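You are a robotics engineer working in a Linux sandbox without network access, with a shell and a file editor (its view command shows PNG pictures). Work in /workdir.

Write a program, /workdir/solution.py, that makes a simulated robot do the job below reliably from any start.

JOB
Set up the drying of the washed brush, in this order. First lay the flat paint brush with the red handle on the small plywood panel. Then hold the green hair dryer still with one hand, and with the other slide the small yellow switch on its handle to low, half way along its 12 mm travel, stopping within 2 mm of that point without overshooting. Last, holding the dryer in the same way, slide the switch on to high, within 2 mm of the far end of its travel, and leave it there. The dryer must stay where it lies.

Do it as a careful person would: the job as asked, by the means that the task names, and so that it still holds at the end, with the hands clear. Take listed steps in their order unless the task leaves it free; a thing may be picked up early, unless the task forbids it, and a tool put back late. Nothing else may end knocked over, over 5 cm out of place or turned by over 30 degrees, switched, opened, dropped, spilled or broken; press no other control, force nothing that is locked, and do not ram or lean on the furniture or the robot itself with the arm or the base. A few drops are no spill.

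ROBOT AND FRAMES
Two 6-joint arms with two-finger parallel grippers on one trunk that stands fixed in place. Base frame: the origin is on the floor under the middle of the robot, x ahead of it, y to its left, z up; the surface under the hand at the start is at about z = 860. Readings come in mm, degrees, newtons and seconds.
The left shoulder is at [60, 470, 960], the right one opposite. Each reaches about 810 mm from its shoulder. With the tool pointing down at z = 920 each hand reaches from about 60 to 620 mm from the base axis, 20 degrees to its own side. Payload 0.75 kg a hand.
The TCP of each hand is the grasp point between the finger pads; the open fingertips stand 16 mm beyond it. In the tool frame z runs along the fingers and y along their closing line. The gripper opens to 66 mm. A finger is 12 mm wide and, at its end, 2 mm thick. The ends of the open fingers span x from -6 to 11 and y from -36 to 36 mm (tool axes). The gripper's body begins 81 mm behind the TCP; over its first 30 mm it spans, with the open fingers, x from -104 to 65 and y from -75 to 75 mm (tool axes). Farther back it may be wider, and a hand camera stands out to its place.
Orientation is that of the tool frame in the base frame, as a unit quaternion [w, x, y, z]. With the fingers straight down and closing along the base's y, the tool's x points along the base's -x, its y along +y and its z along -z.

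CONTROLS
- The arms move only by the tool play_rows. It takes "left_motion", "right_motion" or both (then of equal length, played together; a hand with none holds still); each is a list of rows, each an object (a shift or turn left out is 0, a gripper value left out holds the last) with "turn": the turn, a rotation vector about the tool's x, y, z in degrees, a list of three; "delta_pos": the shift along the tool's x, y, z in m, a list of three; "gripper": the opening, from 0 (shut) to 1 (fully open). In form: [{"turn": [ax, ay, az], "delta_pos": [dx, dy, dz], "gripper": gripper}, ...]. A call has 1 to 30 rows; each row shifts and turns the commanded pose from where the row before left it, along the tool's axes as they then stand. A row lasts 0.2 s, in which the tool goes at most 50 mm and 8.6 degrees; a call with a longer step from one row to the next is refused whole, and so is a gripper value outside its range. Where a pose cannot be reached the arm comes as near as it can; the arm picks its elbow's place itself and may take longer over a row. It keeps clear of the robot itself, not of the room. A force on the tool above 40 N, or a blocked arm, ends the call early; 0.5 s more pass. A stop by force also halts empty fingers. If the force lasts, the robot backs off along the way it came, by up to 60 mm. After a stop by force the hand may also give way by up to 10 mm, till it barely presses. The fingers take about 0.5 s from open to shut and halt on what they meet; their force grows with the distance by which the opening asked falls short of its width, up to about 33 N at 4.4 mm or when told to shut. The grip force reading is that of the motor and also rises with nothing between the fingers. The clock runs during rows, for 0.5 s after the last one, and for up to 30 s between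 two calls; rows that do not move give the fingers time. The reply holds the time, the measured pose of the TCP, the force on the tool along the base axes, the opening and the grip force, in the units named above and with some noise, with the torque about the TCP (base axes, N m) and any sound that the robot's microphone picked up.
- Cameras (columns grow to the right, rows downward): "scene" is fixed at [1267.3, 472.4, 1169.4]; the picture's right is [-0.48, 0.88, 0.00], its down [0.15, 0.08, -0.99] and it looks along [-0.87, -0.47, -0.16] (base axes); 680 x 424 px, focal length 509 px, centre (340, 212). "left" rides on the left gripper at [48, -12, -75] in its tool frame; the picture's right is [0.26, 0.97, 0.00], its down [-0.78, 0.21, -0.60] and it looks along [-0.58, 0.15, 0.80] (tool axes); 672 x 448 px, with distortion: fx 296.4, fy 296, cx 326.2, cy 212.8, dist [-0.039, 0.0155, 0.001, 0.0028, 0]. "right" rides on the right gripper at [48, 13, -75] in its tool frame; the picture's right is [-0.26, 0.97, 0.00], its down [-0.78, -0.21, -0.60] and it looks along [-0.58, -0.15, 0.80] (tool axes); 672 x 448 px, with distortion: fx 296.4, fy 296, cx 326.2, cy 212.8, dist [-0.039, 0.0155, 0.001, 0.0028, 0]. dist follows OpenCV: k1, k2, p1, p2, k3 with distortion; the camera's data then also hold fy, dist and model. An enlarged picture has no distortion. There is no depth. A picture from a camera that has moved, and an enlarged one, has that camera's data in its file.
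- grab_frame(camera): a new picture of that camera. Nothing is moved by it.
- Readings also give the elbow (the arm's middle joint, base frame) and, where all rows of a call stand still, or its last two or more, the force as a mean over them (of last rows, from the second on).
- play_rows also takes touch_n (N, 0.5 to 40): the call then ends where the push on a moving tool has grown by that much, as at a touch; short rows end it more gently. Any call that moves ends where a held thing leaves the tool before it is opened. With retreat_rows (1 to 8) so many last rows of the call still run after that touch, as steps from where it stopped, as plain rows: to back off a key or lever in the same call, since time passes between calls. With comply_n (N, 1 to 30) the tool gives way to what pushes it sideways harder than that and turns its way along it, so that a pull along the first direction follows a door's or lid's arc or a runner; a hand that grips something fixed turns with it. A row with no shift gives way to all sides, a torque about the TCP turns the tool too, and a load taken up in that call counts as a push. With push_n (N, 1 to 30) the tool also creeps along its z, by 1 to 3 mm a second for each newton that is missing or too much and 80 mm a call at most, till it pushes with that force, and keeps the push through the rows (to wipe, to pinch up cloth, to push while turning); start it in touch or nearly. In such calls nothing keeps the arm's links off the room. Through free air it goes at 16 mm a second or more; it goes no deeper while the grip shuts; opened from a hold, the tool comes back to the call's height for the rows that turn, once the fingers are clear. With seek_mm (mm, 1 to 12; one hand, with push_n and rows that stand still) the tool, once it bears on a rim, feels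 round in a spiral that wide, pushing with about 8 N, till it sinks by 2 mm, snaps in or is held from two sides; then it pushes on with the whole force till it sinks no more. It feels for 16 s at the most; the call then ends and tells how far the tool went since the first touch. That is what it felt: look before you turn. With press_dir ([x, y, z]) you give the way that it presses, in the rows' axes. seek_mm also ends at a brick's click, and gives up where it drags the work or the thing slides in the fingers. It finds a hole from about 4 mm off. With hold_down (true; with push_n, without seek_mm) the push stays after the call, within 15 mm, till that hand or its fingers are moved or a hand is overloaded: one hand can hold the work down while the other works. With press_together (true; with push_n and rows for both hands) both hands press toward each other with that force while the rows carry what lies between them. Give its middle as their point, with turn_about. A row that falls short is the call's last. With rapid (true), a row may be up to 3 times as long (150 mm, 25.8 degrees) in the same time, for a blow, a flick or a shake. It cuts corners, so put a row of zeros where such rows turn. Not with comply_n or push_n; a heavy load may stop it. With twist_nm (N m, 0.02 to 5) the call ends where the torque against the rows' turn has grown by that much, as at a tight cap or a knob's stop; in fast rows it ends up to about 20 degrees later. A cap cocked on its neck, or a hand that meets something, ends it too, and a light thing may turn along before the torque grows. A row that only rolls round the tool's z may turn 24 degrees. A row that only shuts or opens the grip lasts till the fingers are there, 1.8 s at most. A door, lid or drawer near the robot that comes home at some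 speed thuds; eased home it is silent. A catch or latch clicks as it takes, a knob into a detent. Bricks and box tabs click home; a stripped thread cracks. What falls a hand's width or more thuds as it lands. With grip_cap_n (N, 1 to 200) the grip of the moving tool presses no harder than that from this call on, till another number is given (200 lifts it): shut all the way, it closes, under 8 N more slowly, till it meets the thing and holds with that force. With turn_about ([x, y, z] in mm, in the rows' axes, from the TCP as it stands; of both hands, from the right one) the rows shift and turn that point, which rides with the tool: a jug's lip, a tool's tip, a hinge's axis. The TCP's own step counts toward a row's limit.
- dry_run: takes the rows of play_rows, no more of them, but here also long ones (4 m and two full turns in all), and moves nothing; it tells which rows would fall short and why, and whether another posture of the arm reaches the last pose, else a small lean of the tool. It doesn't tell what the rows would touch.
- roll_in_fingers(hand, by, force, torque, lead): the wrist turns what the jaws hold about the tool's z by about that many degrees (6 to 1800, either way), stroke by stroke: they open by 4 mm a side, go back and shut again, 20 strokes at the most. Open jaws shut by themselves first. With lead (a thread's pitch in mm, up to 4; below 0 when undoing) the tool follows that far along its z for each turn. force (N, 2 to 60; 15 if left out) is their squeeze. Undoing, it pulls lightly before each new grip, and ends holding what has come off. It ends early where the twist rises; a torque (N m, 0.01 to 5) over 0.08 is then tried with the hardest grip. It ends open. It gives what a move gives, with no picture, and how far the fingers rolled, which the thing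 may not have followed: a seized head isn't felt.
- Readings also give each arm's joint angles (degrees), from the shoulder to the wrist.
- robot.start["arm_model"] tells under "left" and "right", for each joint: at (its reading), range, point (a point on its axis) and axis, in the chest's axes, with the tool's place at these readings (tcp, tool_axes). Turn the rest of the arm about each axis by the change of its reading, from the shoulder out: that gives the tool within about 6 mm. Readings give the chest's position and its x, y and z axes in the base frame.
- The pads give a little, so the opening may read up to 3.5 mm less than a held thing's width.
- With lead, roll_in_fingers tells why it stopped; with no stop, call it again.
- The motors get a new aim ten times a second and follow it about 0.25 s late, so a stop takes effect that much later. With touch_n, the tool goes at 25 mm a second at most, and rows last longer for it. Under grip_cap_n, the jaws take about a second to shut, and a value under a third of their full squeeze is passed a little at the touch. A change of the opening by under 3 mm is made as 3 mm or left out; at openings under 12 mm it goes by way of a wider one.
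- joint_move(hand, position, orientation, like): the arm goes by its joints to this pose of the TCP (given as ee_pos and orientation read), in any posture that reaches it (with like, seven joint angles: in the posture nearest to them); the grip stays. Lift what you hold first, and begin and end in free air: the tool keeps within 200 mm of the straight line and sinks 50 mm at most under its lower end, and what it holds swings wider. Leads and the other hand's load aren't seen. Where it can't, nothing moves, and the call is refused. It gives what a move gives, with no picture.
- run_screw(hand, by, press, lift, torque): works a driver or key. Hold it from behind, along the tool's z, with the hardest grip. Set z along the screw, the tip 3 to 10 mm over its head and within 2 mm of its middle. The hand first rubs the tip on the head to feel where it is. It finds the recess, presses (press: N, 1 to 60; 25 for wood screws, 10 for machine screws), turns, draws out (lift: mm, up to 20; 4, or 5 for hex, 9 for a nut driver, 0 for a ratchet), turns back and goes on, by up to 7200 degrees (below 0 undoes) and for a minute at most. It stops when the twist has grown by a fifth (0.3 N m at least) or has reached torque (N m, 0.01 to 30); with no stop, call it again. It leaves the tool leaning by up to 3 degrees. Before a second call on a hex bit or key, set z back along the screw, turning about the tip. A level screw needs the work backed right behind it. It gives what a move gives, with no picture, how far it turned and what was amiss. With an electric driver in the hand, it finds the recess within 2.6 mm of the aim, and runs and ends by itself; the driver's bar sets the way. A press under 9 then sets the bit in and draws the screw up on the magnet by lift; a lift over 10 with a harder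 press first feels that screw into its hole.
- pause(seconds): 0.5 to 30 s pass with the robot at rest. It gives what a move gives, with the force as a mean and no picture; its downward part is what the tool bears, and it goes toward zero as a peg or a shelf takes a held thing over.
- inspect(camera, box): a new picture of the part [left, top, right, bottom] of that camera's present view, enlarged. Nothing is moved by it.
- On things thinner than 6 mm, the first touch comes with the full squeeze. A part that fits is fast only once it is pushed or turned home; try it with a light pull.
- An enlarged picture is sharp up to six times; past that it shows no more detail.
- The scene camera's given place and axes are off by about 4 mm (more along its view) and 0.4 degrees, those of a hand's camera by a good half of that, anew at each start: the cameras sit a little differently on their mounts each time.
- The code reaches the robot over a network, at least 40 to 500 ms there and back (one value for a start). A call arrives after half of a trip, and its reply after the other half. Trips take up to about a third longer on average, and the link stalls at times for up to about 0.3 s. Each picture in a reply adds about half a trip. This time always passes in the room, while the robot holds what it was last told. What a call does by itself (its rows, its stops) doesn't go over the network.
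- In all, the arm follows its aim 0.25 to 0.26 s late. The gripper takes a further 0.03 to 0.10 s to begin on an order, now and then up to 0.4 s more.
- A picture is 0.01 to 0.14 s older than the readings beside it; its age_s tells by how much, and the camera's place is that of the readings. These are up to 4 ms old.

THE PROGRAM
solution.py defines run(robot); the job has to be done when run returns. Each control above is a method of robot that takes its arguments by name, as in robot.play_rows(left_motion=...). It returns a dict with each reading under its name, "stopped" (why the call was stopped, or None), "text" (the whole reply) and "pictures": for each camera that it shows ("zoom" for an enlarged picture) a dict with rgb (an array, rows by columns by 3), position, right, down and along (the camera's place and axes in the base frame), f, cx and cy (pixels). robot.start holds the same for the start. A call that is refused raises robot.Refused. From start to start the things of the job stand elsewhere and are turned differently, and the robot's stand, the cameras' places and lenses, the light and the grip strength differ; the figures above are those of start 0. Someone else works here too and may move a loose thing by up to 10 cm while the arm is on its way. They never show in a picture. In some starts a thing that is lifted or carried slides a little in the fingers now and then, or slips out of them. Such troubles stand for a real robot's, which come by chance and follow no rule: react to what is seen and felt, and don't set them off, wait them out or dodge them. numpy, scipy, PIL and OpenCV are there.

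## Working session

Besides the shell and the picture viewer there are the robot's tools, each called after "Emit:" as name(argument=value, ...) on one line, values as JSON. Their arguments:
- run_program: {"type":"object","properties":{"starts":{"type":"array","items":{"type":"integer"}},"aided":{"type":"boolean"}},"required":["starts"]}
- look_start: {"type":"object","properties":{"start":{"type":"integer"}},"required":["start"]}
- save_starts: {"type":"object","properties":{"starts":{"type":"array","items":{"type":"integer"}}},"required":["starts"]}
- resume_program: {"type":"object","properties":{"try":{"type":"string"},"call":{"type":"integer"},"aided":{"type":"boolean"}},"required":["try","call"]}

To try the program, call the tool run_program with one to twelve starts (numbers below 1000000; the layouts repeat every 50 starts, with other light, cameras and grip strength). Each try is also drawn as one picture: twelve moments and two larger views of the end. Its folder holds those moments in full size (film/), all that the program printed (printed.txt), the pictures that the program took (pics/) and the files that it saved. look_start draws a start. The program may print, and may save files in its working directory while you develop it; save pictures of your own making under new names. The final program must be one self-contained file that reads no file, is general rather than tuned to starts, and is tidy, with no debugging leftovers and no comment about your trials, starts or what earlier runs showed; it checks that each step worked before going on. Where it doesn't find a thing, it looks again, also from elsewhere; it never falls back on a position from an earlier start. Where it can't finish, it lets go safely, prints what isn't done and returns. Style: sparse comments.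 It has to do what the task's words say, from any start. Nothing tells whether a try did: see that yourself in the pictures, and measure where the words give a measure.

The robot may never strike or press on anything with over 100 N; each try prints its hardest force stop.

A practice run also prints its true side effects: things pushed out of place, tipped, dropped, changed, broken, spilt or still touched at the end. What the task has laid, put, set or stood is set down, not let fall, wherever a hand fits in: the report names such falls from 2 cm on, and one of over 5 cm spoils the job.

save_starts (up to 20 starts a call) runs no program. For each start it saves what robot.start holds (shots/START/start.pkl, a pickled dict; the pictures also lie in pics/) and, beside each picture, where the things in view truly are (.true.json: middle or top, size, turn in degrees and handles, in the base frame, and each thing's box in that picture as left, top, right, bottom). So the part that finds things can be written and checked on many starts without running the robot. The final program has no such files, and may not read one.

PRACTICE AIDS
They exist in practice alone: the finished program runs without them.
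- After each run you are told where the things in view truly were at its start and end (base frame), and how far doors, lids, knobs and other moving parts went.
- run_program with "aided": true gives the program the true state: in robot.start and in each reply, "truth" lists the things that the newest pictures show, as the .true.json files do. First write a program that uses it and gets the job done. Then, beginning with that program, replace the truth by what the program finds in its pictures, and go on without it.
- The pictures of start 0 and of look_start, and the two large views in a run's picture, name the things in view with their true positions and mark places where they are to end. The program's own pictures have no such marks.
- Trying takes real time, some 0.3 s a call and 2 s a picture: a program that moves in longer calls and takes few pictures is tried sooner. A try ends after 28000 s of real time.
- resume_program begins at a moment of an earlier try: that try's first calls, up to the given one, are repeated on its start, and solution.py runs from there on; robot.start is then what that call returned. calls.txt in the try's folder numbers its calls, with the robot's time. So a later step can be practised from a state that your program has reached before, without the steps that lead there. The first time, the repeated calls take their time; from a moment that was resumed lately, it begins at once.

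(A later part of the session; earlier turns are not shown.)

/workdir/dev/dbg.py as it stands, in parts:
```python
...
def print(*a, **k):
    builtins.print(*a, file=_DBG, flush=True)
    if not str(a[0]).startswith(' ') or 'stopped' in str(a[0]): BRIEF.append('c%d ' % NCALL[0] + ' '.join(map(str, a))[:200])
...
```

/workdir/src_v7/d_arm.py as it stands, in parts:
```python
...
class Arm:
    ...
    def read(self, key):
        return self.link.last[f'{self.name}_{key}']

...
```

```bash
cd /workdir; cat src/g_switch.py src/h_main.py; cat dev/dbg.py
```

```text
# ---------------------------------------------------------------- the switch

CATCH, LOW, HIGH = 3.5, 6.0, 12.0
TIP_HEIGHT, RUN_UP, ASTRIDE, GRIP_STEP = 3.0, 4.0, 44.0, 3.1


class Hold:
    """A way to hold the dryer: the tool in its frame, and the width that the fingers pinch (0 if they press down, shut)."""

    def __init__(self, cost, tool, width):
        self.cost, self.tool, self.width, self.opening = cost, tool, width, width and OPEN

    def way_in(self, dryer):
        pose = dryer @ self.tool
        if self.width:
            return [pose.back(90), pose.back(40), pose]
        return [pose.back(60).shifted(45 * Z), pose.shifted(40 * Z), pose]


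def holds(arm, dryer):
    for facing, lean, roll in itertools.product((0, 180), range(-20, 71, 10), range(-45, 46, 15)):
        R = rot(X, roll) @ rot(Y, -lean) @ rot(Z, facing) @ DOWN
        yield Hold(abs(lean - 30) / 40 + abs(roll) / 40 + facing / 180, Pose((-106, BARREL_Y, BARREL_Z) - R @ (3.7, 0, 5), R), 54)
    for facing, lean, roll in itertools.product((90, -90), range(10, 61, 10), (-16, -8, 0, 8, 16)):
        R = rot(Y, roll) @ rot(X, lean) @ rot(Z, facing) @ DOWN
        yield Hold(1 + abs(lean - 35) / 40 + abs(roll) / 15, Pose((0, -70, BARREL_Z) - R @ (3.7, 0, 6), R), 38)
    for cost, top in press_points(arm, dryer):
        for aside, lean, facing in itertools.product((-50, -25, 0, 25, 50), (20, 35, 50, 60, 68, 74, 79), range(0, 360, 90)):
            R = rot(Z, heading(top - arm.shoulder) + aside) @ rot(Y, -lean) @ rot(Z, facing) @ DOWN
            low = min(fingers(0, 0)[0][2] @ R.T, key=lambda point: point[2])
            tip = np.r_[(R @ (3.7, 0, 16))[:2], low[2]]
            blind = facing == 180 and lean > 60
            yield Hold(7 + cost + lean / 50 + (facing > 0) + 6 * blind, dryer.inv @ Pose(top - tip, R), 0)


def press_points(arm, dryer):
    """Places on top of the dryer; a press costs more where it rocks the dryer or bears on the barrel's flank."""
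    firm = (-110, -30) if dryer.R[2, 0] > 0.07 else (-20, 25)
    flank = unit(dryer.R[:, 1] * [1, 1, 0]) * np.sign(dryer.inv(arm.shoulder)[1] - BARREL_Y)
    for x, off in [(x, 0) for x in (26, 10, -12, -35, -60, -85, -118)] + [(26, 0.3), (-120, 0.35)]:
        radius = np.interp(x, *np.transpose(BARREL[::-1]))
        rocks = np.clip(max(firm[0] - x, x - firm[1]) / 5, 0, 6)
        yield rocks + 8 * off, dryer((x, BARREL_Y, BARREL_Z)) + radius * unit(Z + off * flank)
    yield 1, dryer((0, -76, 0))


class Push:
    """A way to stand astride the switch, so that the finger behind it pushes as the grip closes while the arm rests."""

    def __init__(self, facing, yaw, pitch, aside):
        R = rot(Z, yaw) @ rot(X, pitch) @ rot(Y, aside) @ rot(Z, facing) @ DOWN
        self.side, self.opening, self.narrowest = -np.sign(R[1, 1]), ASTRIDE, 15 + abs(yaw) / 6
        finger = np.vstack([fingers(0, d, d)[int(self.side < 0)][2] for d in range(8)])
        height = finger @ R[2] - min(finger @ R[2])
        low = finger[height < 3.5] @ R.T
        self.lead = np.array([low[:, 0].mean(), low[:, 1].max(), low[:, 2].min()]) @ R
        stroke = -self.side * R[:, 1]
        at = (0, SWITCH_BACK, TIP_HEIGHT) - RUN_UP * stroke - 4 * stroke * [1, 0, 1]
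        self.tool = Pose(at - R @ self.tip(ASTRIDE), R)
        points = self.tool(np.vstack([cloud for d in range(0, 64, 6) for _, _, cloud in fingers(ASTRIDE, d, d)]))
        radius = np.interp(points[:, 0], *np.transpose(BARREL[::-1]))
        self.gap = min(np.hypot(points[:, 1] - BARREL_Y, points[:, 2] - BARREL_Z) - radius)
        steep = unit(self.tool((48, 0, -75)))[2]
        self.cost = (yaw / 16) ** 2 + pitch / 5 + (aside / 30) ** 2 + max(0, 0.7 - steep) * 8 + max(0, 8 - self.gap) / 2

    def tip(self, width):
        return self.lead + self.side * width / 2 * Y

    def way_in(self, dryer):
        return [(dryer @ self.tool).back(mm) for mm in (95, 40, 0)]


PUSHES = [push for push in itertools.starmap(Push, itertools.product(
    (0, 180), range(-24, 25, 8), (0, 5, 10), range(-56, 57, 8))) if push.gap > 3]


class SwitchJob:
    def __init__(self, robot):
        self.robot, self.dryer = robot, robot.dryer
        self.holder = self.slider = self.hold = self.push = self.seen = None
        self.slide, self.width, self.low, self.high = 0.0, ASTRIDE, None, None
        self.failed, self.flank = [], []

    def run(self):
        for _ in range(6):
            try:
                self.plan()
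                self.take_hold()
                self.reach_switch()
                if self.low is None:
                    self.set_low()
                self.set_high()
                return
            except Failed as trouble:
                print(f'Switch: {trouble}.')
                if self.holder:
                    self.failed.append(self.push if self.slider.width < OPEN - 5 else self.hold)
            finally:
                self.let_go()
        raise Failed('the switch could not be set')

    def let_go(self):
        if self.holder:
            for arm, width in ((self.slider, ASTRIDE - 4), (self.holder, self.hold.opening)):
                attempt(lambda: self.robot.withdraw(arm, width))
                attempt(lambda: self.robot.park(arm))
                arm.jaws(OPEN)
        self.holder = self.slider = None

    def plan(self):
        """Looks at the dryer with both hands, so that they agree on its place, and shares out the work."""
        robot, dryer = self.robot, self.dryer
        robot.spot(dryer)
        robot.survey(dryer, 300, robot.right, robot.left)
        options = [option for arm in (robot.left, robot.right) for option in self.pairs(arm)]
        if not options:
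            raise Failed('the two hands cannot both reach the dryer')
        _, self.holder, self.hold, self.push = min(options, key=lambda option: option[0])
        self.slider = self.holder.other

    def feasible(self, arm, ways):
        """The ways that an arm can take, best first, with their costs and the arm's balls along them."""
        options = []
        for way in ways:
            postures = arm.postures(way.way_in(self.dryer.pose))
            if postures:
                balls = [arm.balls(q, way.opening) for q in postures]
                gap = min(self.robot.room(each, ('dryer',)) for each in balls)
                if gap > 5:
                    restless = isinstance(way, Push) * max(0, 42 - postures[-1][2]) / 4
                    again = sum(np.less(way.tool.gap(other.tool), (20, 20)).all() for other in self.failed)
                    cost = way.cost + max(map(arm.strain, postures)) + max(0, 20 - gap) / 5 + restless + 2 * again
                    options.append((cost, way, balls))
        return sorted(options, key=lambda option: option[0])

    def pairs(self, holder):
        pushes = self.feasible(holder.other, PUSHES)[:150]
        if pushes:
            swept = np.vstack([np.vstack(balls) for _, _, balls in pushes])
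            for cost, hold, balls in self.feasible(holder, holds(holder, self.dryer.pose))[:150]:
                apart = ball_gaps(swept, balls[-1]).reshape(len(pushes), -1).min(1)
                costs = cost + np.array([option[0] for option in pushes]) + np.maximum(0, 40 - apart) / 6 + 1e3 * (apart < 15)
                if costs.min() < 1e3:
                    yield costs.min(), holder, hold, pushes[costs.argmin()][1]

    def take_hold(self):
        robot, arm, hold = self.robot, self.holder, self.hold
        robot.park(self.slider)
        seen = self.dryer.pose
        robot.go(arm, arm.postures(hold.way_in(seen))[0])
        seen = robot.track(arm, self.dryer, seen, 8, 2)
        arm.settle(hold.way_in(seen)[1], 3)
        seen = robot.track(arm, self.dryer, seen, 4, 1)
        if hold.width:
            arm.settle(seen @ hold.tool, 1.2)
            arm.jaws(0, 16)
            self.check_hold()
        else:
            arm.jaws(0)
            arm.settle(hold.way_in(seen)[1], 2)
            if not arm.lower(seen @ hold.tool, 7, 22):
                raise Failed('the fingers do not bear on the dryer')

    def check_hold(self):
        if abs(self.holder.width - self.hold.width) > 7:
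            raise Failed('the fingers do not hold the dryer')

    def reach_switch(self):
        robot, arm, push = self.robot, self.slider, self.push
        self.seen = self.dryer.pose
        self.grip(ASTRIDE)
        robot.go(arm, arm.postures(push.way_in(self.seen))[0])
        self.seen = robot.track(arm, self.dryer, self.seen, 8, 2)
        self.watch(7)
        arm.settle(push.way_in(self.seen)[1], 3)
        self.watch(4)

    def step_up(self, closer):
        """Sets the pushing fingertip a little behind the switch, lower than its top, with no push stored in the arm."""
        arm, push = self.slider, self.push
        self.grip(ASTRIDE - closer - (self.slide if self.low else 0))
        goal = push.tool.shifted((ASTRIDE - self.width) / 2 * Y)
        for back, mm in ((14, 2.5), (0, 1.8), (0, 1.5), (0, 1.5)):
            arm.settle((self.seen @ goal).back(back), mm)
            self.watch(4)
            x, y, z = self.tip() - goal(push.tip(self.width))
            if abs(x) < 2.5 and abs(y) < 2.5 and z < 2:
                break
        else:
            raise Failed('the finger does not get behind the switch')
        forward = unit(self.seen.R[:, 1] * [1, 1, 0])
        stored = (arm.aim.p - arm.reading.p) @ forward
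        if stored > 3:
            arm.nudge((2 - stored) * forward)
            self.watch(4)

    def watch(self, reach):
        """Measures the dryer's pose and the switch's travel in an enlarged picture."""
        view = self.slider.see(self.seen(block((-26, 26), (-14, 34), (0,))))
        wide = self.width > ASTRIDE - 5
        prior = near(self.seen, 4, (1 if wide else 0.1, 1, 1))
        for astray in (0, 5, -5) if wide else (0,):
            fit = Fit(view, DRYER, self.seen @ Pose(astray * Y), prior, (reach, reach / 2), self.slide)
            fits = [Fit(view, DRYER, fit.pose, prior, (2, 1, 0.5), slide) for slide in (fit.slide, 0, 4, 8, 12)]
            fit = max(fits, key=lambda fit: fit.count.get('yellow', 0) + fit.count.get('plate', 0))
            plate = fit.shows('plate', 12, 0.5) or fit.shows('plate', 30, 0.35) or not wide
            if fit.shows('yellow', 12) and plate and -1 < fit.slide < HIGH + 2:
                shift = self.creep(view, fit)
                self.seen, self.slide = fit.pose @ Pose(shift * Y), fit.slide - shift
                return
        raise Failed('the switch is not in sight')

    def creep(self, view, fit):
        """While the fingers hide both ends of the switch's plate, the barrel's flank tells how far the dryer gives way."""
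        x, y, _ = np.vstack([pair[0] for pair in fit.pairs]).T
        ends_show = ((abs(y - 7) > 18.9) & (abs(x) < 7.9)).sum() > 2
        if ends_show:
            points = fit.pose.inv(np.vstack([part[1] for part in outline(view, DRYER, fit.pose, fit.slide)]))
            self.flank = points[(points[:, 1] > 38) & (abs(points[:, 0]) > 20.5)]
        if not len(self.flank):
            return 0
        shifts, clear = flank_shifts(view, fit.pose, self.flank)
        if ends_show:
            self.flank = (self.flank + shifts[:, None] * Y)[clear]
        return 0 if ends_show or clear.sum() < 2 else np.median(shifts[clear])

    def tip(self):
        return self.seen.inv(self.slider.pose(self.push.tip(self.width)))

    def gap(self):
        return SWITCH_BACK + self.slide - self.tip()[1]

    def grip(self, width):
        if abs(width - self.slider.width) > 1.5:
            self.slider.jaws(width)
        self.width = width

    def push_to(self, least, lunge=0):
        """Closes the grip by its smallest steps, looking after each, till the switch is that far."""
        self.check_hold()
        start, step = self.seen, max(self.gap() + min(self.gap(), GRIP_STEP), GRIP_STEP)
        for _ in range(5 if lunge else 12):
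            if self.slide > least or self.seen.gap(start)[0] > 8 or self.gap() < -5:
                break
            if lunge:
                self.slider.nudge(lunge * self.seen.R[:, 1])
            if self.width - GRIP_STEP >= self.push.narrowest:
                self.grip(max(self.width - step, self.push.narrowest))
            elif not lunge:
                break
            step = GRIP_STEP
            self.watch(4)

    def let_rest(self):
        ahead = self.tip()[1] + self.width / 2 - self.push.tool(self.push.tip(0))[1]
        self.grip(max(ASTRIDE - 2 * max(ahead, 0), min(self.width + 7, ASTRIDE)))
        self.robot.link.call('pause', seconds=2.5)
        self.watch(4)

    def ease_to_low(self):
        """Eases off once the switch is over its catch, since the push stored in the arm would fling it past low."""
        for _ in range(3):
            self.push_to(LOW - 1.1 if self.slide > CATCH else CATCH + 0.2)
            if not CATCH < self.slide < LOW - 1.1:
                break
            self.grip(self.width + 7)
            self.watch(4)

    def set_low(self):
        for closer in (0, 1.5, 2.5, 1, 3):
            self.step_up(closer)
            self.ease_to_low()
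            self.let_rest()
            if self.slide > LOW - 1.4:
                self.low = self.slide
                print(f'The switch rests at {self.low:.1f} mm.')
                return
        raise Failed('the switch does not stay at low')

    def set_high(self):
        for least in (9, 10, 11):
            if self.slide < HIGH - 1.2:
                if self.tip()[2] > TIP_HEIGHT + 2 or least > 9:
                    self.step_up(0)
                self.push_to(least, 1.5)
                self.let_rest()
        self.grip(ASTRIDE - 4)
        self.slider.nudge(-30 * self.slider.pose.R[:, 2])
        self.watch(4)
        if self.slide < HIGH - 1.7:
            raise Failed('the switch does not stay at high')
        self.high = self.slide
        print(f'The switch rests at {self.high:.1f} mm.')


# ---------------------------------------------------------------- the job

def run(robot):
    robot = Robot(robot)
    brush, switch = BrushJob(robot), SwitchJob(robot)
    try:
        attempt(robot.look_round)
        brush.run()
        switch.run()
    except Failed as trouble:
        print(f'Stopped, as {trouble}.')
        brush.give_up()
    steps = {'the brush on the panel': brush.laid, 'the switch to low': switch.low and abs(switch.low - LOW) <= 2,
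             'the switch to high': switch.high}
    undone = [step for step, done in steps.items() if not done]
    print(f'Not done: {", ".join(undone)}.' if undone else 'Done: the brush lies on the panel and the dryer runs on high.')
import pickle, time
np.set_printoptions(precision=1, suppress=True, linewidth=200)
LOG, TRUTH, BRIEF = [], {}, []
import builtins
_DBG = open('dbg.txt', 'w')
def print(*a, **k):
    builtins.print(*a, file=_DBG, flush=True)
    if not str(a[0]).startswith(' ') or 'stopped' in str(a[0]): BRIEF.append('c%d ' % NCALL[0] + ' '.join(map(str, a))[:200])
_call = Link.call
NCALL = [0]
def _logged(self, name, **kw):
    r = _call(self, name, **kw); NCALL[0] += 1
    TRUTH.update({t['name']: t for t in r.get('truth', [])})
    if r.get('stopped'): print('   [stopped]', NCALL[0], r['stopped'][:90])
    if 'sound' in r.get('text', '').lower() or 'heard' in r.get('text', '').lower(): print('   [sound]', NCALL[0], [l for l in r['text'].split('\n') if 'sound' in l.lower() or 'heard' in l.lower()])
    if r.get('pictures'):
        pic = dict(list(r['pictures'].values())[0]); pic['jpg'] = cv2.imencode('.jpg', pic.pop('rgb'), [1, 97])[1]
        LOG.append(dict(cam=kw['camera'], zoom=name == 'inspect', pic=pic, state={k: v for k, v in self.last.items() if k not in ('pictures', 'text', 'truth', 'arm_model')}, truth=dict(TRUTH)))
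    return r
Link.call = _logged
def true_poses(T):
    out={}
    if 'paint brush' in T: b=T['paint brush']; out['brush']=Pose(b['centre'],rot(Z,b['yaw']))
    if 'plywood painting panel' in T: b=T['plywood painting panel']; out['panel']=Pose(np.add(b['centre'],[0,0,9]),rot(Z,b['yaw']))
    if 'hair dryer' in T:
        b=T['hair dryer']; rock=0 if b['tilt']<=8 else math.sqrt(b['tilt']**2-7.8**2)
        R=rot(Z,b['yaw'])@rot(X,7.7)@rot(Y,-rock); out['dryer']=Pose(np.array(b['centre'])+R@[41.6,-13,16],R)
    return out
_init = Link.__init__
def _init2(self, robot):
    _init(self, robot); TRUTH.update({t['name']: t for t in robot.start.get('truth', [])})
Link.__init__ = _init2
def _draw(view, shape, fit):
    im = (255 * (np.clip(view.sharp, 0, 255) / 255.) ** 0.75).astype(np.uint8); im[view.hidden > 0] = im[view.hidden > 0] // 2 + np.array([0, 0, 60], np.uint8)
    if fit:
        for c, P, n in outline(view, shape, fit.pose, fit.slide):
            for u in view.project(P): cv2.circle(im, tuple(int(k) for k in u * 8), 6, (255, 0, 255), -1, cv2.LINE_AA, 3)
    return im
NFIT = [0]
def _report(tag, name, view, shape, fit):
    NFIT[0] += 1
    cv2.imwrite('f%03d_%s_%s.jpg' % (NFIT[0], tag, name), _draw(view, shape, fit)[..., ::-1])
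    t = true_poses(TRUTH).get(name)
    if fit is None: print('  f%03d c%d %s %s NONE' % (NFIT[0], NCALL[0], tag, name)); return
    if view.f > 500 and name == 'dryer' and tag == 'fit' and min(fit.share.get('yellow', 0), fit.share.get('plate', 0)) > 0.65: return
    print('  f%03d c%d %s %s' % (NFIT[0], NCALL[0], tag, name), fit.pose.p, '%.1f' % fit.pose.yaw, 'up', np.degrees(fit.pose.R[2, :2]), 'err', t and t.twist(fit.pose), {k: (v, round(fit.share[k], 2)) for k, v in fit.count.items()}, flush=True)
_find = Thing.find
INFIND = [0]
def _find2(self, view, *a):
    INFIND[0] = 1
    try: f = _find(self, view, *a)
    finally: INFIND[0] = 0
    _report('find', self.name, view, self.shape, f); return f
Thing.find = _find2
_fit = Fit.__init__
FITS = []
def _fit2(self, view, shape, *a, **k):
    _fit(self, view, shape, *a, **k)
    name = 'brush' if shape is BRUSH else 'dryer' if shape is DRYER else 'panel' if shape is PANEL else None
    if name and not INFIND[0]: FITS.append((name, view, shape, self))
Fit.__init__ = _fit2
def _reporting(cls, name):
    f = getattr(cls, name)
    def g(self, *a, **k):
        FITS.clear(); r = None
        try:
            r = f(self, *a, **k); return r
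        finally:
            pose = r or getattr(self, 'seen', None)
            if FITS: _report('fit', *max(FITS, key=lambda t: 1e4 * (t[3].pose is pose) + sum(t[3].count.values())))
    setattr(cls, name, g)
_reporting(Robot, 'track'); _reporting(SwitchJob, 'watch')
def _trace(cls, name, after=None):
    f = getattr(cls, name)
    def g(self, *a, **k):
        t = time.process_time(); c = NCALL[0]
        r = f(self, *a, **k)
        print(' %s c%d-%d %.1fs' % (name, c, NCALL[0], time.process_time() - t), after(self, r, *a, **k) if after else '', flush=True)
        return r
    setattr(cls, name, g)
_trace(Arm, 'settle', lambda s, r, goal, *a, **k: f'{s.name} miss {s.pose.twist(goal)} lag {s.aim.twist(s.reading)[:3]}')
_trace(Arm, 'lower', lambda s, r, *a, **k: f'{s.name} {r} tip {s.pose([3.7, 0, 16])} F {s.read("force")}')
_trace(Arm, 'jaws', lambda s, r, *a, **k: f'{s.name} {a} w {s.width} F {s.read("grip_force")}')
_trace(Robot, 'learn', lambda s, r, arm, t, seen: f'{r} {arm.name} {t.name} L {s.left.offsets} R {s.right.offsets} up {np.degrees(t.pose.R[2, :2])} err {true_poses(TRUTH).get(t.name, Pose()).twist(t.pose)} lens {arm.lens.p} {arm.calibrated}')
_trace(Robot, 'go', lambda s, r, arm, q: f'{arm.name} {q} miss {arm.pose.twist(arm.tool(q))[:3]} w {arm.width}')
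def _sw(s, r, *a):
    t = TRUTH.get('hair dryer switch', {}); d = TRUTH.get('hair dryer', {})
    return f"w {s.width:.1f}/{s.slider.width} tip {s.tip()} s {s.slide:.2f} true {t.get('now')} off {s.tip()[1] - s.slide:.1f} dryer {d.get('centre')} {d.get('yaw')} {d.get('tilt')}"
_trace(SwitchJob, 'watch', _sw)
_trace(SwitchJob, 'plan', lambda s, r: f'holder {s.holder.name} w {s.hold.width} cost {s.hold.cost:.1f} at {s.hold.tool.p} z {s.hold.tool.R[:, 2]} push {s.push.cost:.1f} x {s.push.tool.R[:, 0]} z {s.push.tool.R[:, 2]}')
_trace(SwitchJob, 'push_to', lambda s, r, *a: len(a) == 1 and BRIEF.append('(%.1f)' % s.slide))
_trace(SwitchJob, 'let_rest', lambda s, r, *a: BRIEF.append('s=%.1f/%s' % (s.slide, TRUTH.get('hair dryer switch', {}).get('now'))))
_trace(SwitchJob, 'take_hold', lambda s, r: BRIEF.append('hold %s %d/%.0f' % (s.holder.name, s.hold.width, s.holder.width)))
_trace(BrushJob, 'check_laid', lambda s, r: BRIEF.append('laid c%d' % NCALL[0]))
_trace(BrushJob, 'lift', lambda s, r, arm, end, grip, opening, out: (len(out) > 1 and BRIEF.append(f'tip {out[0].gap(out[-1])[1]:.0f}'), opening))
_trace(BrushJob, 'take', lambda s, r, arm, end, seen: (BRIEF.append(f'{arm.name} {end}'), f'{arm.name} {end} in hand {arm.held.inv([3.7, 0, 16])}', 'true', arm.pose([3.7, 0, 16]) - true_poses(TRUTH).get('brush', Pose()).p))
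_cord = find_cord
def find_cord(view, brush, dryer):
    C = _cord(view, brush, dryer); im = _draw(view, BRUSH, None)
    for u in view.project(brush(C[:-1])): cv2.circle(im, tuple(int(k) for k in u * 8), 6, (0, 255, 0), -1, cv2.LINE_AA, 3)
    cv2.imwrite('f%03d_cord.jpg' % NFIT[0], im[..., ::-1]); print('  cord gap', brush_gaps(C).min(), {e: finger_gap(C, e, ENDS[e][2]) for e in ENDS}); return C
_run = run
def run(robot):
    try: _run(robot)
    finally:
        pickle.dump(LOG, open('log.pkl', 'wb')); builtins.print(' | '.join(BRIEF))
```

View /workdir/runs/032_start30/film.png

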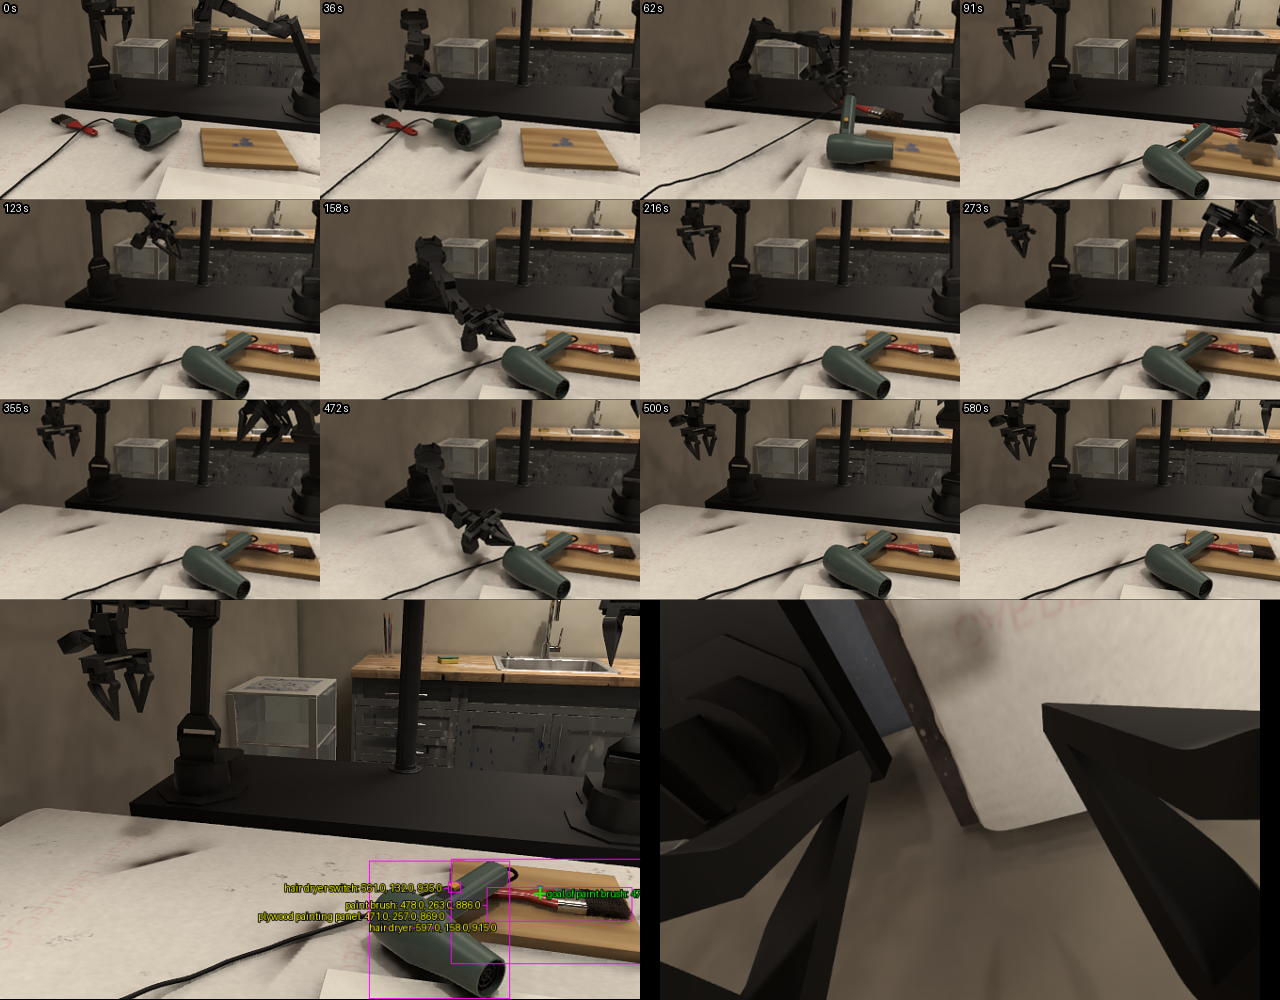

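```bash
cd /workdir; ls runs/032_start30/pics | head -40; ls runs/032_start30/film; ls runs/032_start32/pics | head -40; cat runs/032_start32/printed.txt; cat dev/mont.py
```

```text
000_left.json
000_left.png
000_right.json
000_right.png
000_scene.json
000_scene.png
001_scene.json
001_scene.png
003_left.json
003_left.png
005_right.json
005_right.png
009_left.json
009_left.png
012_left.json
012_left.png
016_right.json
016_right.png
017_scene.json
017_scene.png
019_right.json
019_right.png
022_right.json
022_right.png
026_right.json
026_right.png
049_left.json
049_left.png
054_left.json
054_left.png
059_left.json
059_left.png
070_scene.json
070_scene.png
072_scene.json
072_scene.png
097_left.json
097_left.png
098_scene.json
098_scene.png
00_0s.png
01_36s.png
02_62s.png
03_91s.png
04_123s.png
05_158s.png
06_216s.png
07_273s.png
08_355s.png
09_472s.png
10_500s.png
11_580s.png
000_left.json
000_left.png
000_right.json
000_right.png
000_scene.json
000_scene.png
001_scene.json
001_scene.png
003_right.json
003_right.png
007_left.json
007_left.png
010_left.json
010_left.png
014_right.json
014_right.png
015_scene.json
015_scene.png
017_right.json
017_right.png
022_right.json
022_right.png
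027_right.json
027_right.png
057_left.json
057_left.png
060_left.json
060_left.png
064_left.json
064_left.png
077_scene.json
077_scene.png
100_left.json
100_left.png
101_scene.json
101_scene.png
105_right.json
105_right.png
109_left.json
109_left.png
The switch rests at 4.9 mm.
The switch rests at 11.8 mm.
Done: the brush lies on the panel and the dryer runs on high.
import sys
from PIL import Image, ImageDraw
def mont(paths,out,cols=2,scale=1.0,label=True):
    ims=[Image.open(p).convert('RGB') if isinstance(p,str) else p for p in paths]
    w=int(max(i.size[0] for i in ims)*scale);h=int(max(i.size[1] for i in ims)*scale)
    rows=(len(ims)+cols-1)//cols
    M=Image.new('RGB',(w*cols,h*rows))
    for k,im in enumerate(ims):
        im=im.resize((int(im.size[0]*scale),int(im.size[1]*scale)),Image.LANCZOS)
        if label and isinstance(paths[k],str): ImageDraw.Draw(im).text((3,3),'/'.join(paths[k].split('/')[-3:]),fill=(255,255,0))
        M.paste(im,((k%cols)*w,(k//cols)*h))
    M.save(out)
if __name__=='__main__':
    mont(sys.argv[3:],'/tmp/m.png',int(sys.argv[1]),float(sys.argv[2]))
```

View /workdir/runs/032_start32/film.png

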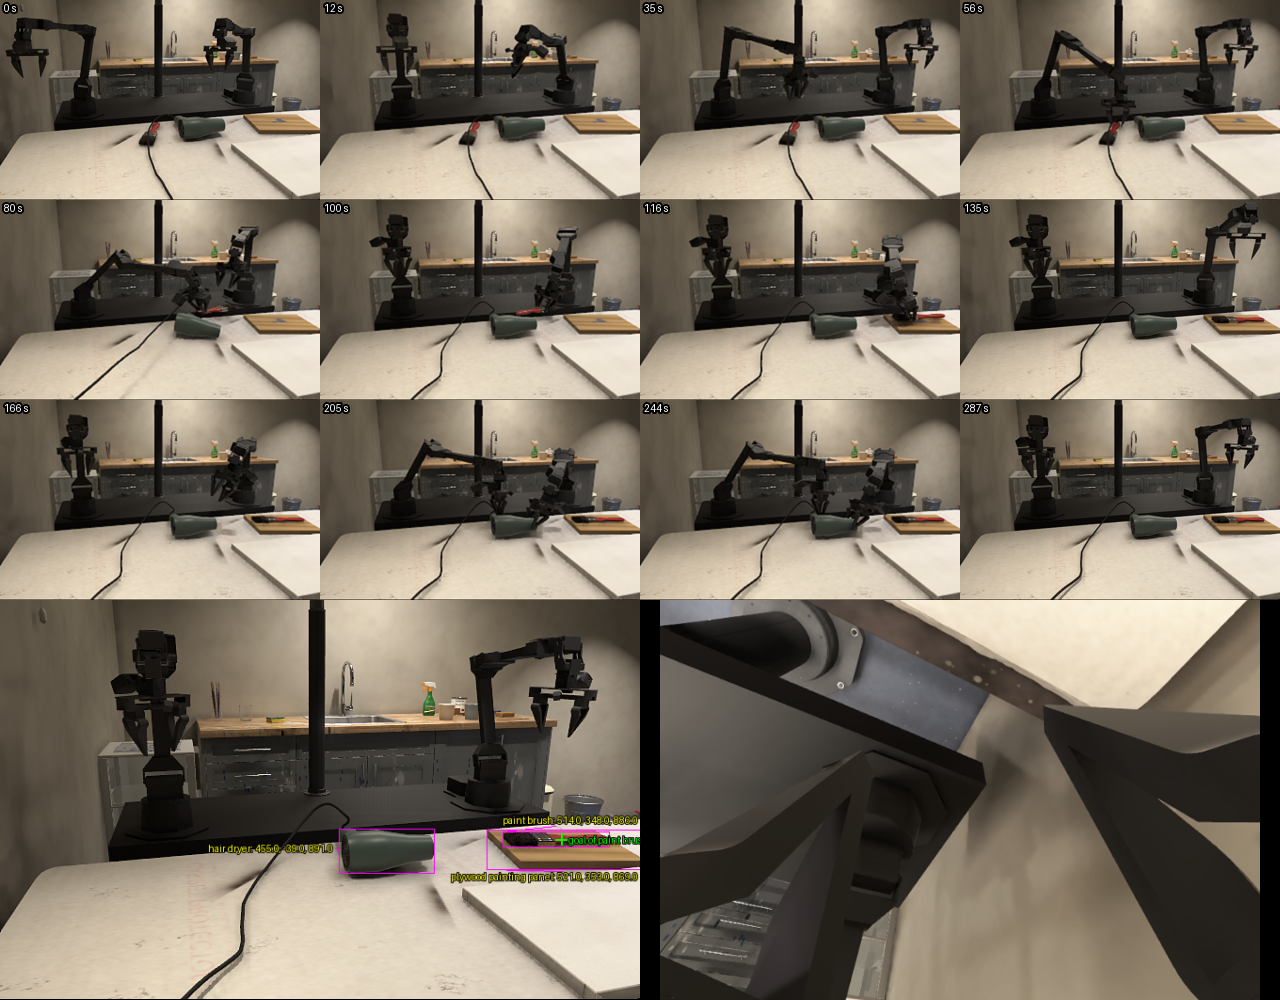

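View /workdir/runs/032_start38/film.png

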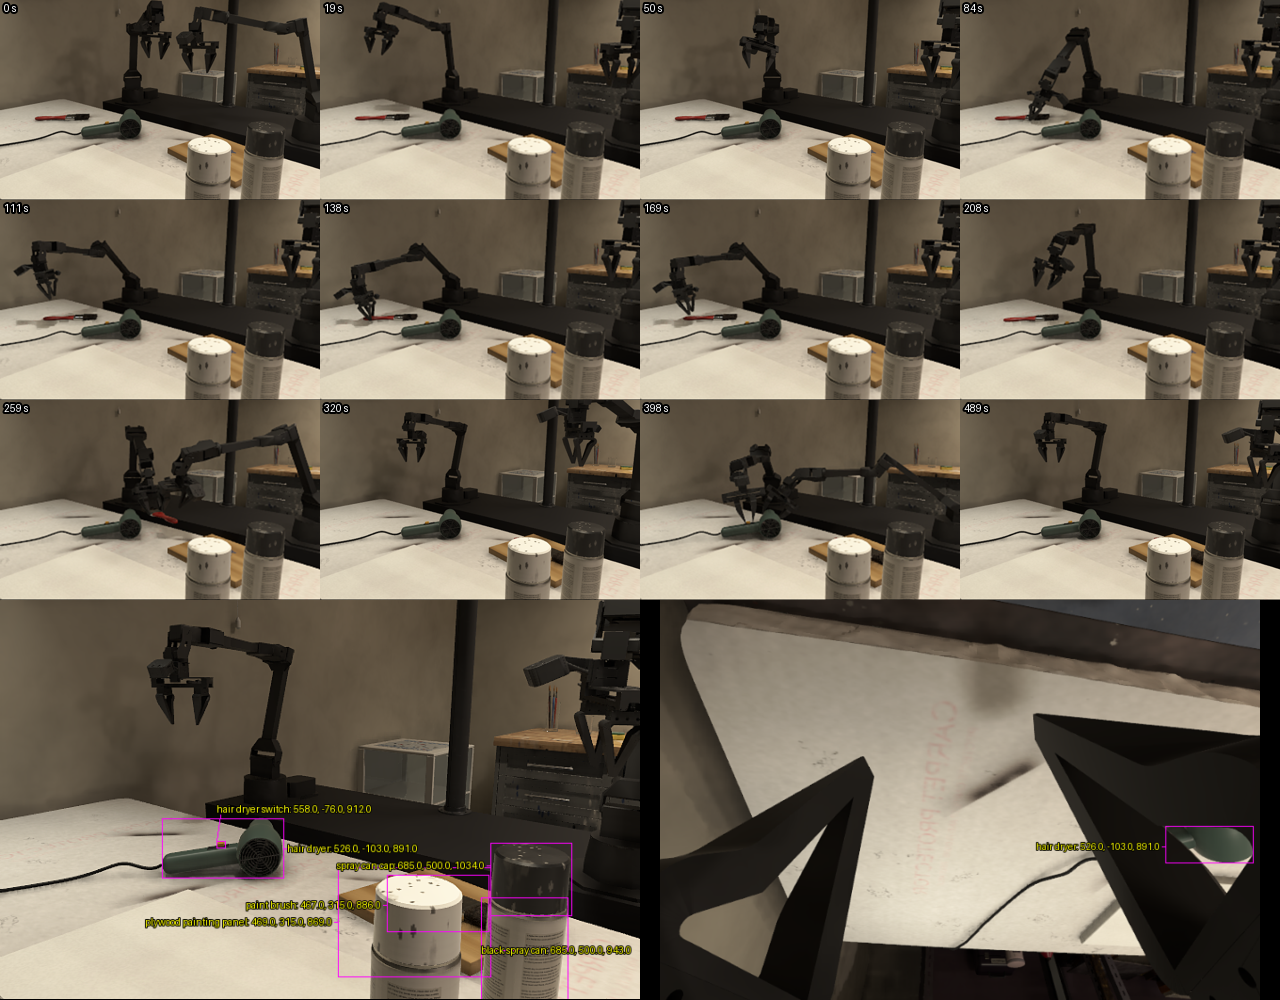

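```bash
cd /workdir; python3 dev/mont.py 3 0.9 runs/032_start30/pics/{019,022,026}_right.png runs/032_start32/pics/{017,022,027}_right.png runs/032_start30/pics/049_left.png runs/032_start32/pics/{057,064}_left.png
```

```text
(no output)
```

View /tmp/m.png

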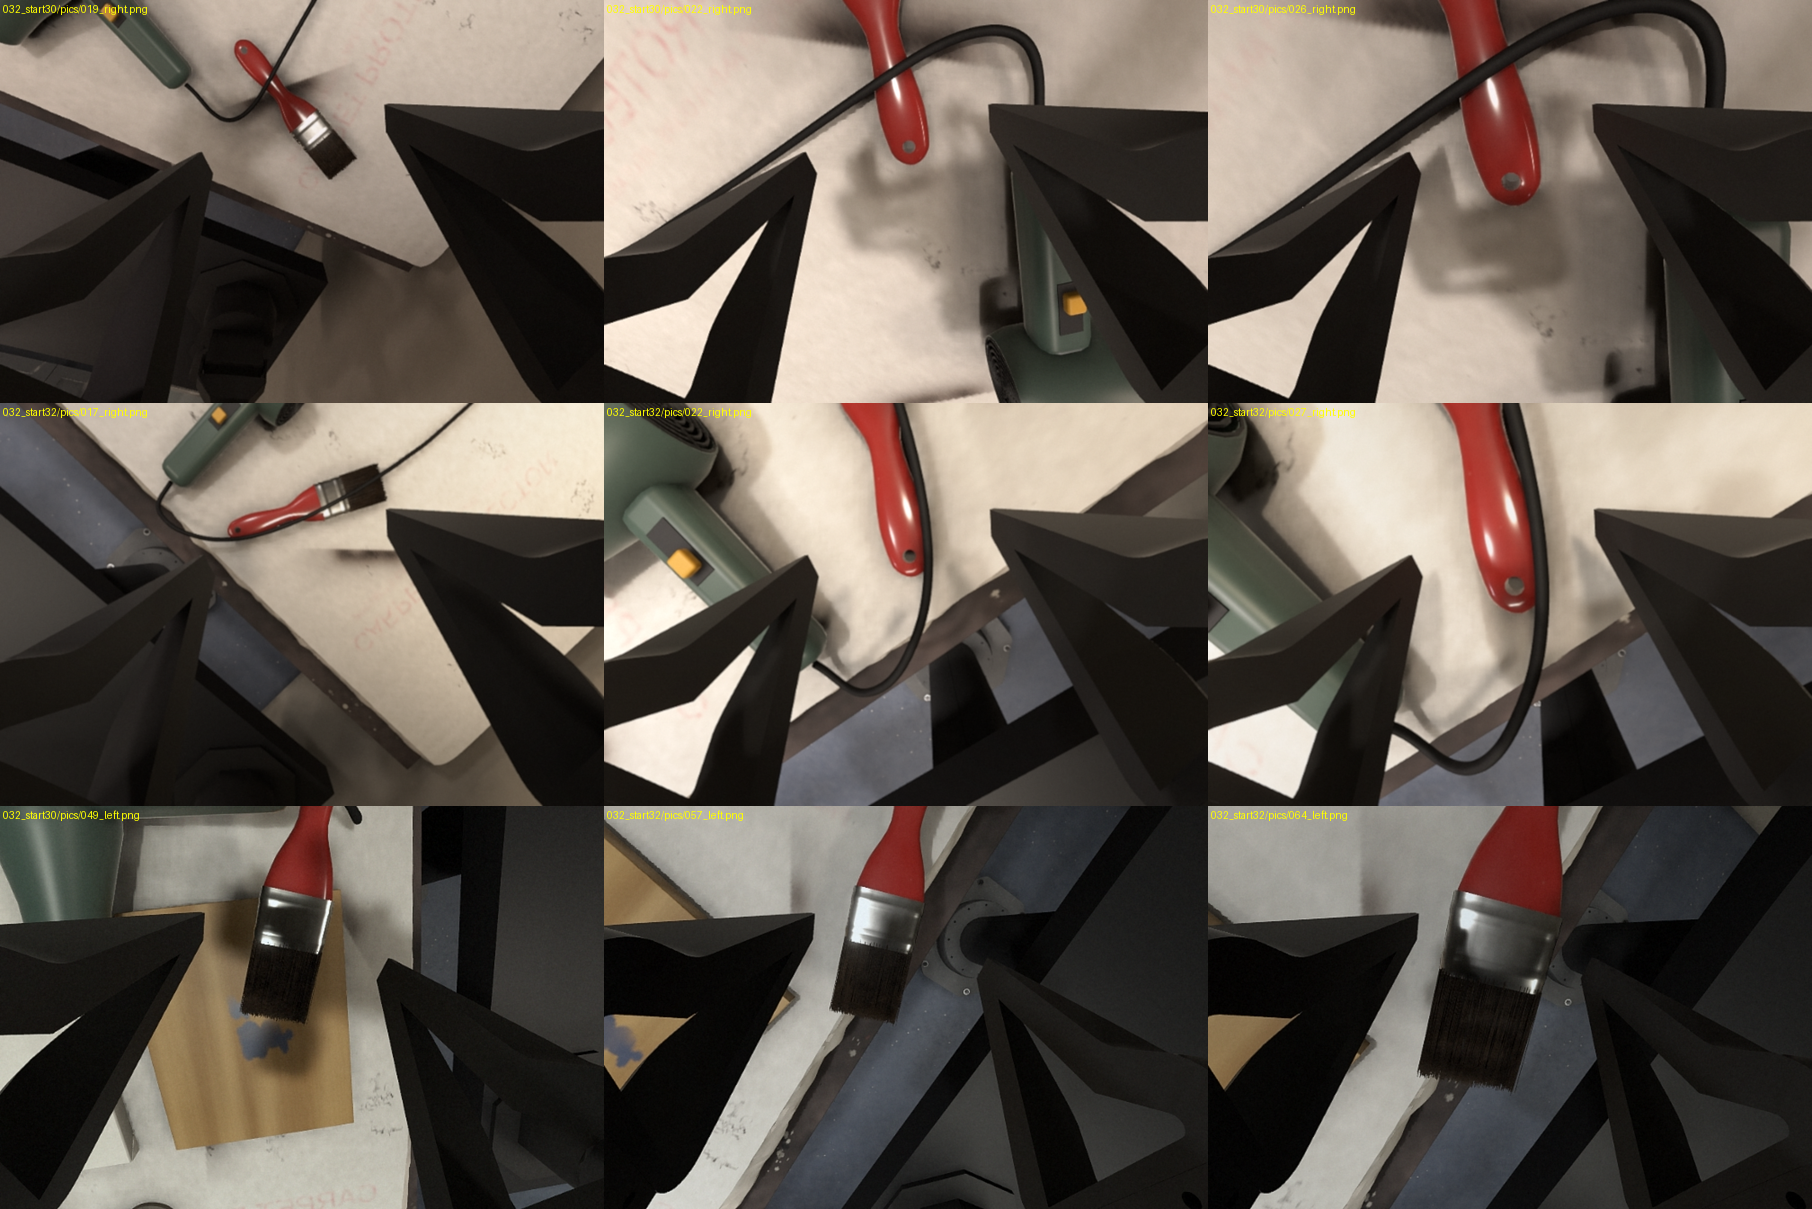

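```bash
cd /workdir; ls runs | wc -l; python3 - <<'E'
import glob,re,collections
d=collections.defaultdict(list)
for p in sorted(glob.glob('runs/*/dbg.txt')):
    s=int(re.search(r'start(\d+)',p).group(1))
    t=open(p).read()
    m=re.findall(r'cord gap (\S+) (.*)',t)
    if m: d[s%50].append((p.split('/')[1],round(float(m[0][0]),1),re.findall(r'-?\d+\.\d+',m[0][1])))
for k in sorted(d): print(k,d[k][-1], len(d[k]))
E
ls shots; ls dev
```

```text
157
0 ('025_start100', -11.5, ['158.0', '46.0']) 3
1 ('024_start51', 70.0, ['96.0', '208.0']) 5
2 ('025_start102', 2.2, ['6.85', '2.75']) 4
3 ('025_start103', -3.4, ['-5.15', '20.75']) 4
4 ('025_start104', -12.1, ['6.0', '38.75']) 5
5 ('030_start255', 980.2, ['982.85', '972.75']) 7
6 ('025_start106', 980.2, ['982.85', '972.75']) 4
7 ('025_start107', -25.5, ['102.0', '-2.0']) 4
8 ('031_start108', 46.0, ['40.85', '122.0']) 4
9 ('025_start109', -25.5, ['78.0', '-7.25']) 5
10 ('031_start110', 980.2, ['982.85', '972.75']) 4
11 ('025_start111', 980.2, ['982.85', '972.75']) 5
12 ('031_start112', 980.2, ['982.85', '972.75']) 4
13 ('025_start113', 980.2, ['982.85', '972.75']) 4
14 ('024_start64', -2.0, ['20.0', '124.0']) 3
15 ('024_start65', 980.2, ['982.85', '972.75']) 2
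16 ('024_start66', 4.5, ['130.0', '18.0']) 2
17 ('024_start67', 88.5, ['202.0', '94.75']) 2
18 ('024_start68', -12.8, ['-7.15', '-3.25']) 2
19 ('024_start69', 980.2, ['982.85', '972.75']) 2
20 ('031_start70', 1.6, ['2.8499999999999996', '10.0']) 2
21 ('031_start21', 42.5, ['62.849999999999994', '40.75']) 3
22 ('030_start72', 10.0, ['36.0', '148.0']) 1
23 ('031_start73', 980.2, ['982.85', '972.75']) 2
24 ('030_start74', 2.8, ['0.8499999999999996', '52.0']) 1
25 ('031_start125', 980.2, ['982.85', '972.75']) 4
26 ('029_start76', 2.9, ['12.0', '64.0']) 2
27 ('031_start77', 100.8, ['102.85', '92.75']) 2
28 ('031_start78', 170.0, ['166.85', '258.0']) 9
29 ('031_start129', 980.2, ['982.85', '972.75']) 4
0
1
10
11
12
13
14
15
16
17
18
19
2
3
4
5
6
7
8
9
core0.py
dbg.py
e1.py
e2.py
e3.py
m1.py
m2.py
m3.py
mont.py
replay.py
rests.py
shape.py
showlog.py
solution_028.py
solution_032.py
steps.py
util.py
```

```bash
cd /workdir; f(){ ls runs/$1/f*_cord.jpg | head -1; }; python3 dev/mont.py 4 0.7 $(f 025_start100) $(f 025_start102) $(f 025_start103) $(f 025_start104) $(f 025_start107) $(f 025_start109) $(f 024_start64) $(f 024_start66) $(f 024_start68) $(f 031_start70) $(f 030_start74) $(f 029_start76); cp /tmp/m.png /tmp/m1.png; for s in 31 33 34 35 36 37 38 39; do ls runs/032_start$s/pics/*.png | head -12 | tr '\n' ' ' | sed 's/runs\/032_start..\/pics\///g'; echo; done
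```

```text
000_left.png 000_right.png 000_scene.png 001_scene.png 003_right.png 007_left.png 010_left.png 014_right.png 015_scene.png 017_right.png 022_right.png 027_right.png 
000_left.png 000_right.png 000_scene.png 001_scene.png 003_right.png 007_left.png 010_left.png 014_right.png 015_scene.png 017_right.png 020_right.png 024_right.png 
000_left.png 000_right.png 000_scene.png 001_scene.png 003_left.png 005_right.png 009_left.png 011_left.png 014_left.png 018_right.png 019_scene.png 021_right.png 
000_left.png 000_right.png 000_scene.png 001_scene.png 003_right.png 007_left.png 010_left.png 014_right.png 015_scene.png 017_right.png 022_right.png 026_right.png 
000_left.png 000_right.png 000_scene.png 001_scene.png 003_right.png 007_left.png 010_left.png 014_right.png 016_scene.png 018_right.png 023_right.png 027_right.png 
000_left.png 000_right.png 000_scene.png 001_scene.png 003_left.png 005_right.png 009_left.png 012_left.png 016_right.png 017_scene.png 019_right.png 022_right.png 
000_left.png 000_right.png 000_scene.png 001_scene.png 005_right.png 008_right.png 010_right.png 013_right.png 017_left.png 019_left.png 022_left.png 026_right.png 
000_left.png 000_right.png 000_scene.png 001_scene.png 003_left.png 005_right.png 009_left.png 012_left.png 016_right.png 017_scene.png 019_right.png 022_right.png 
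```

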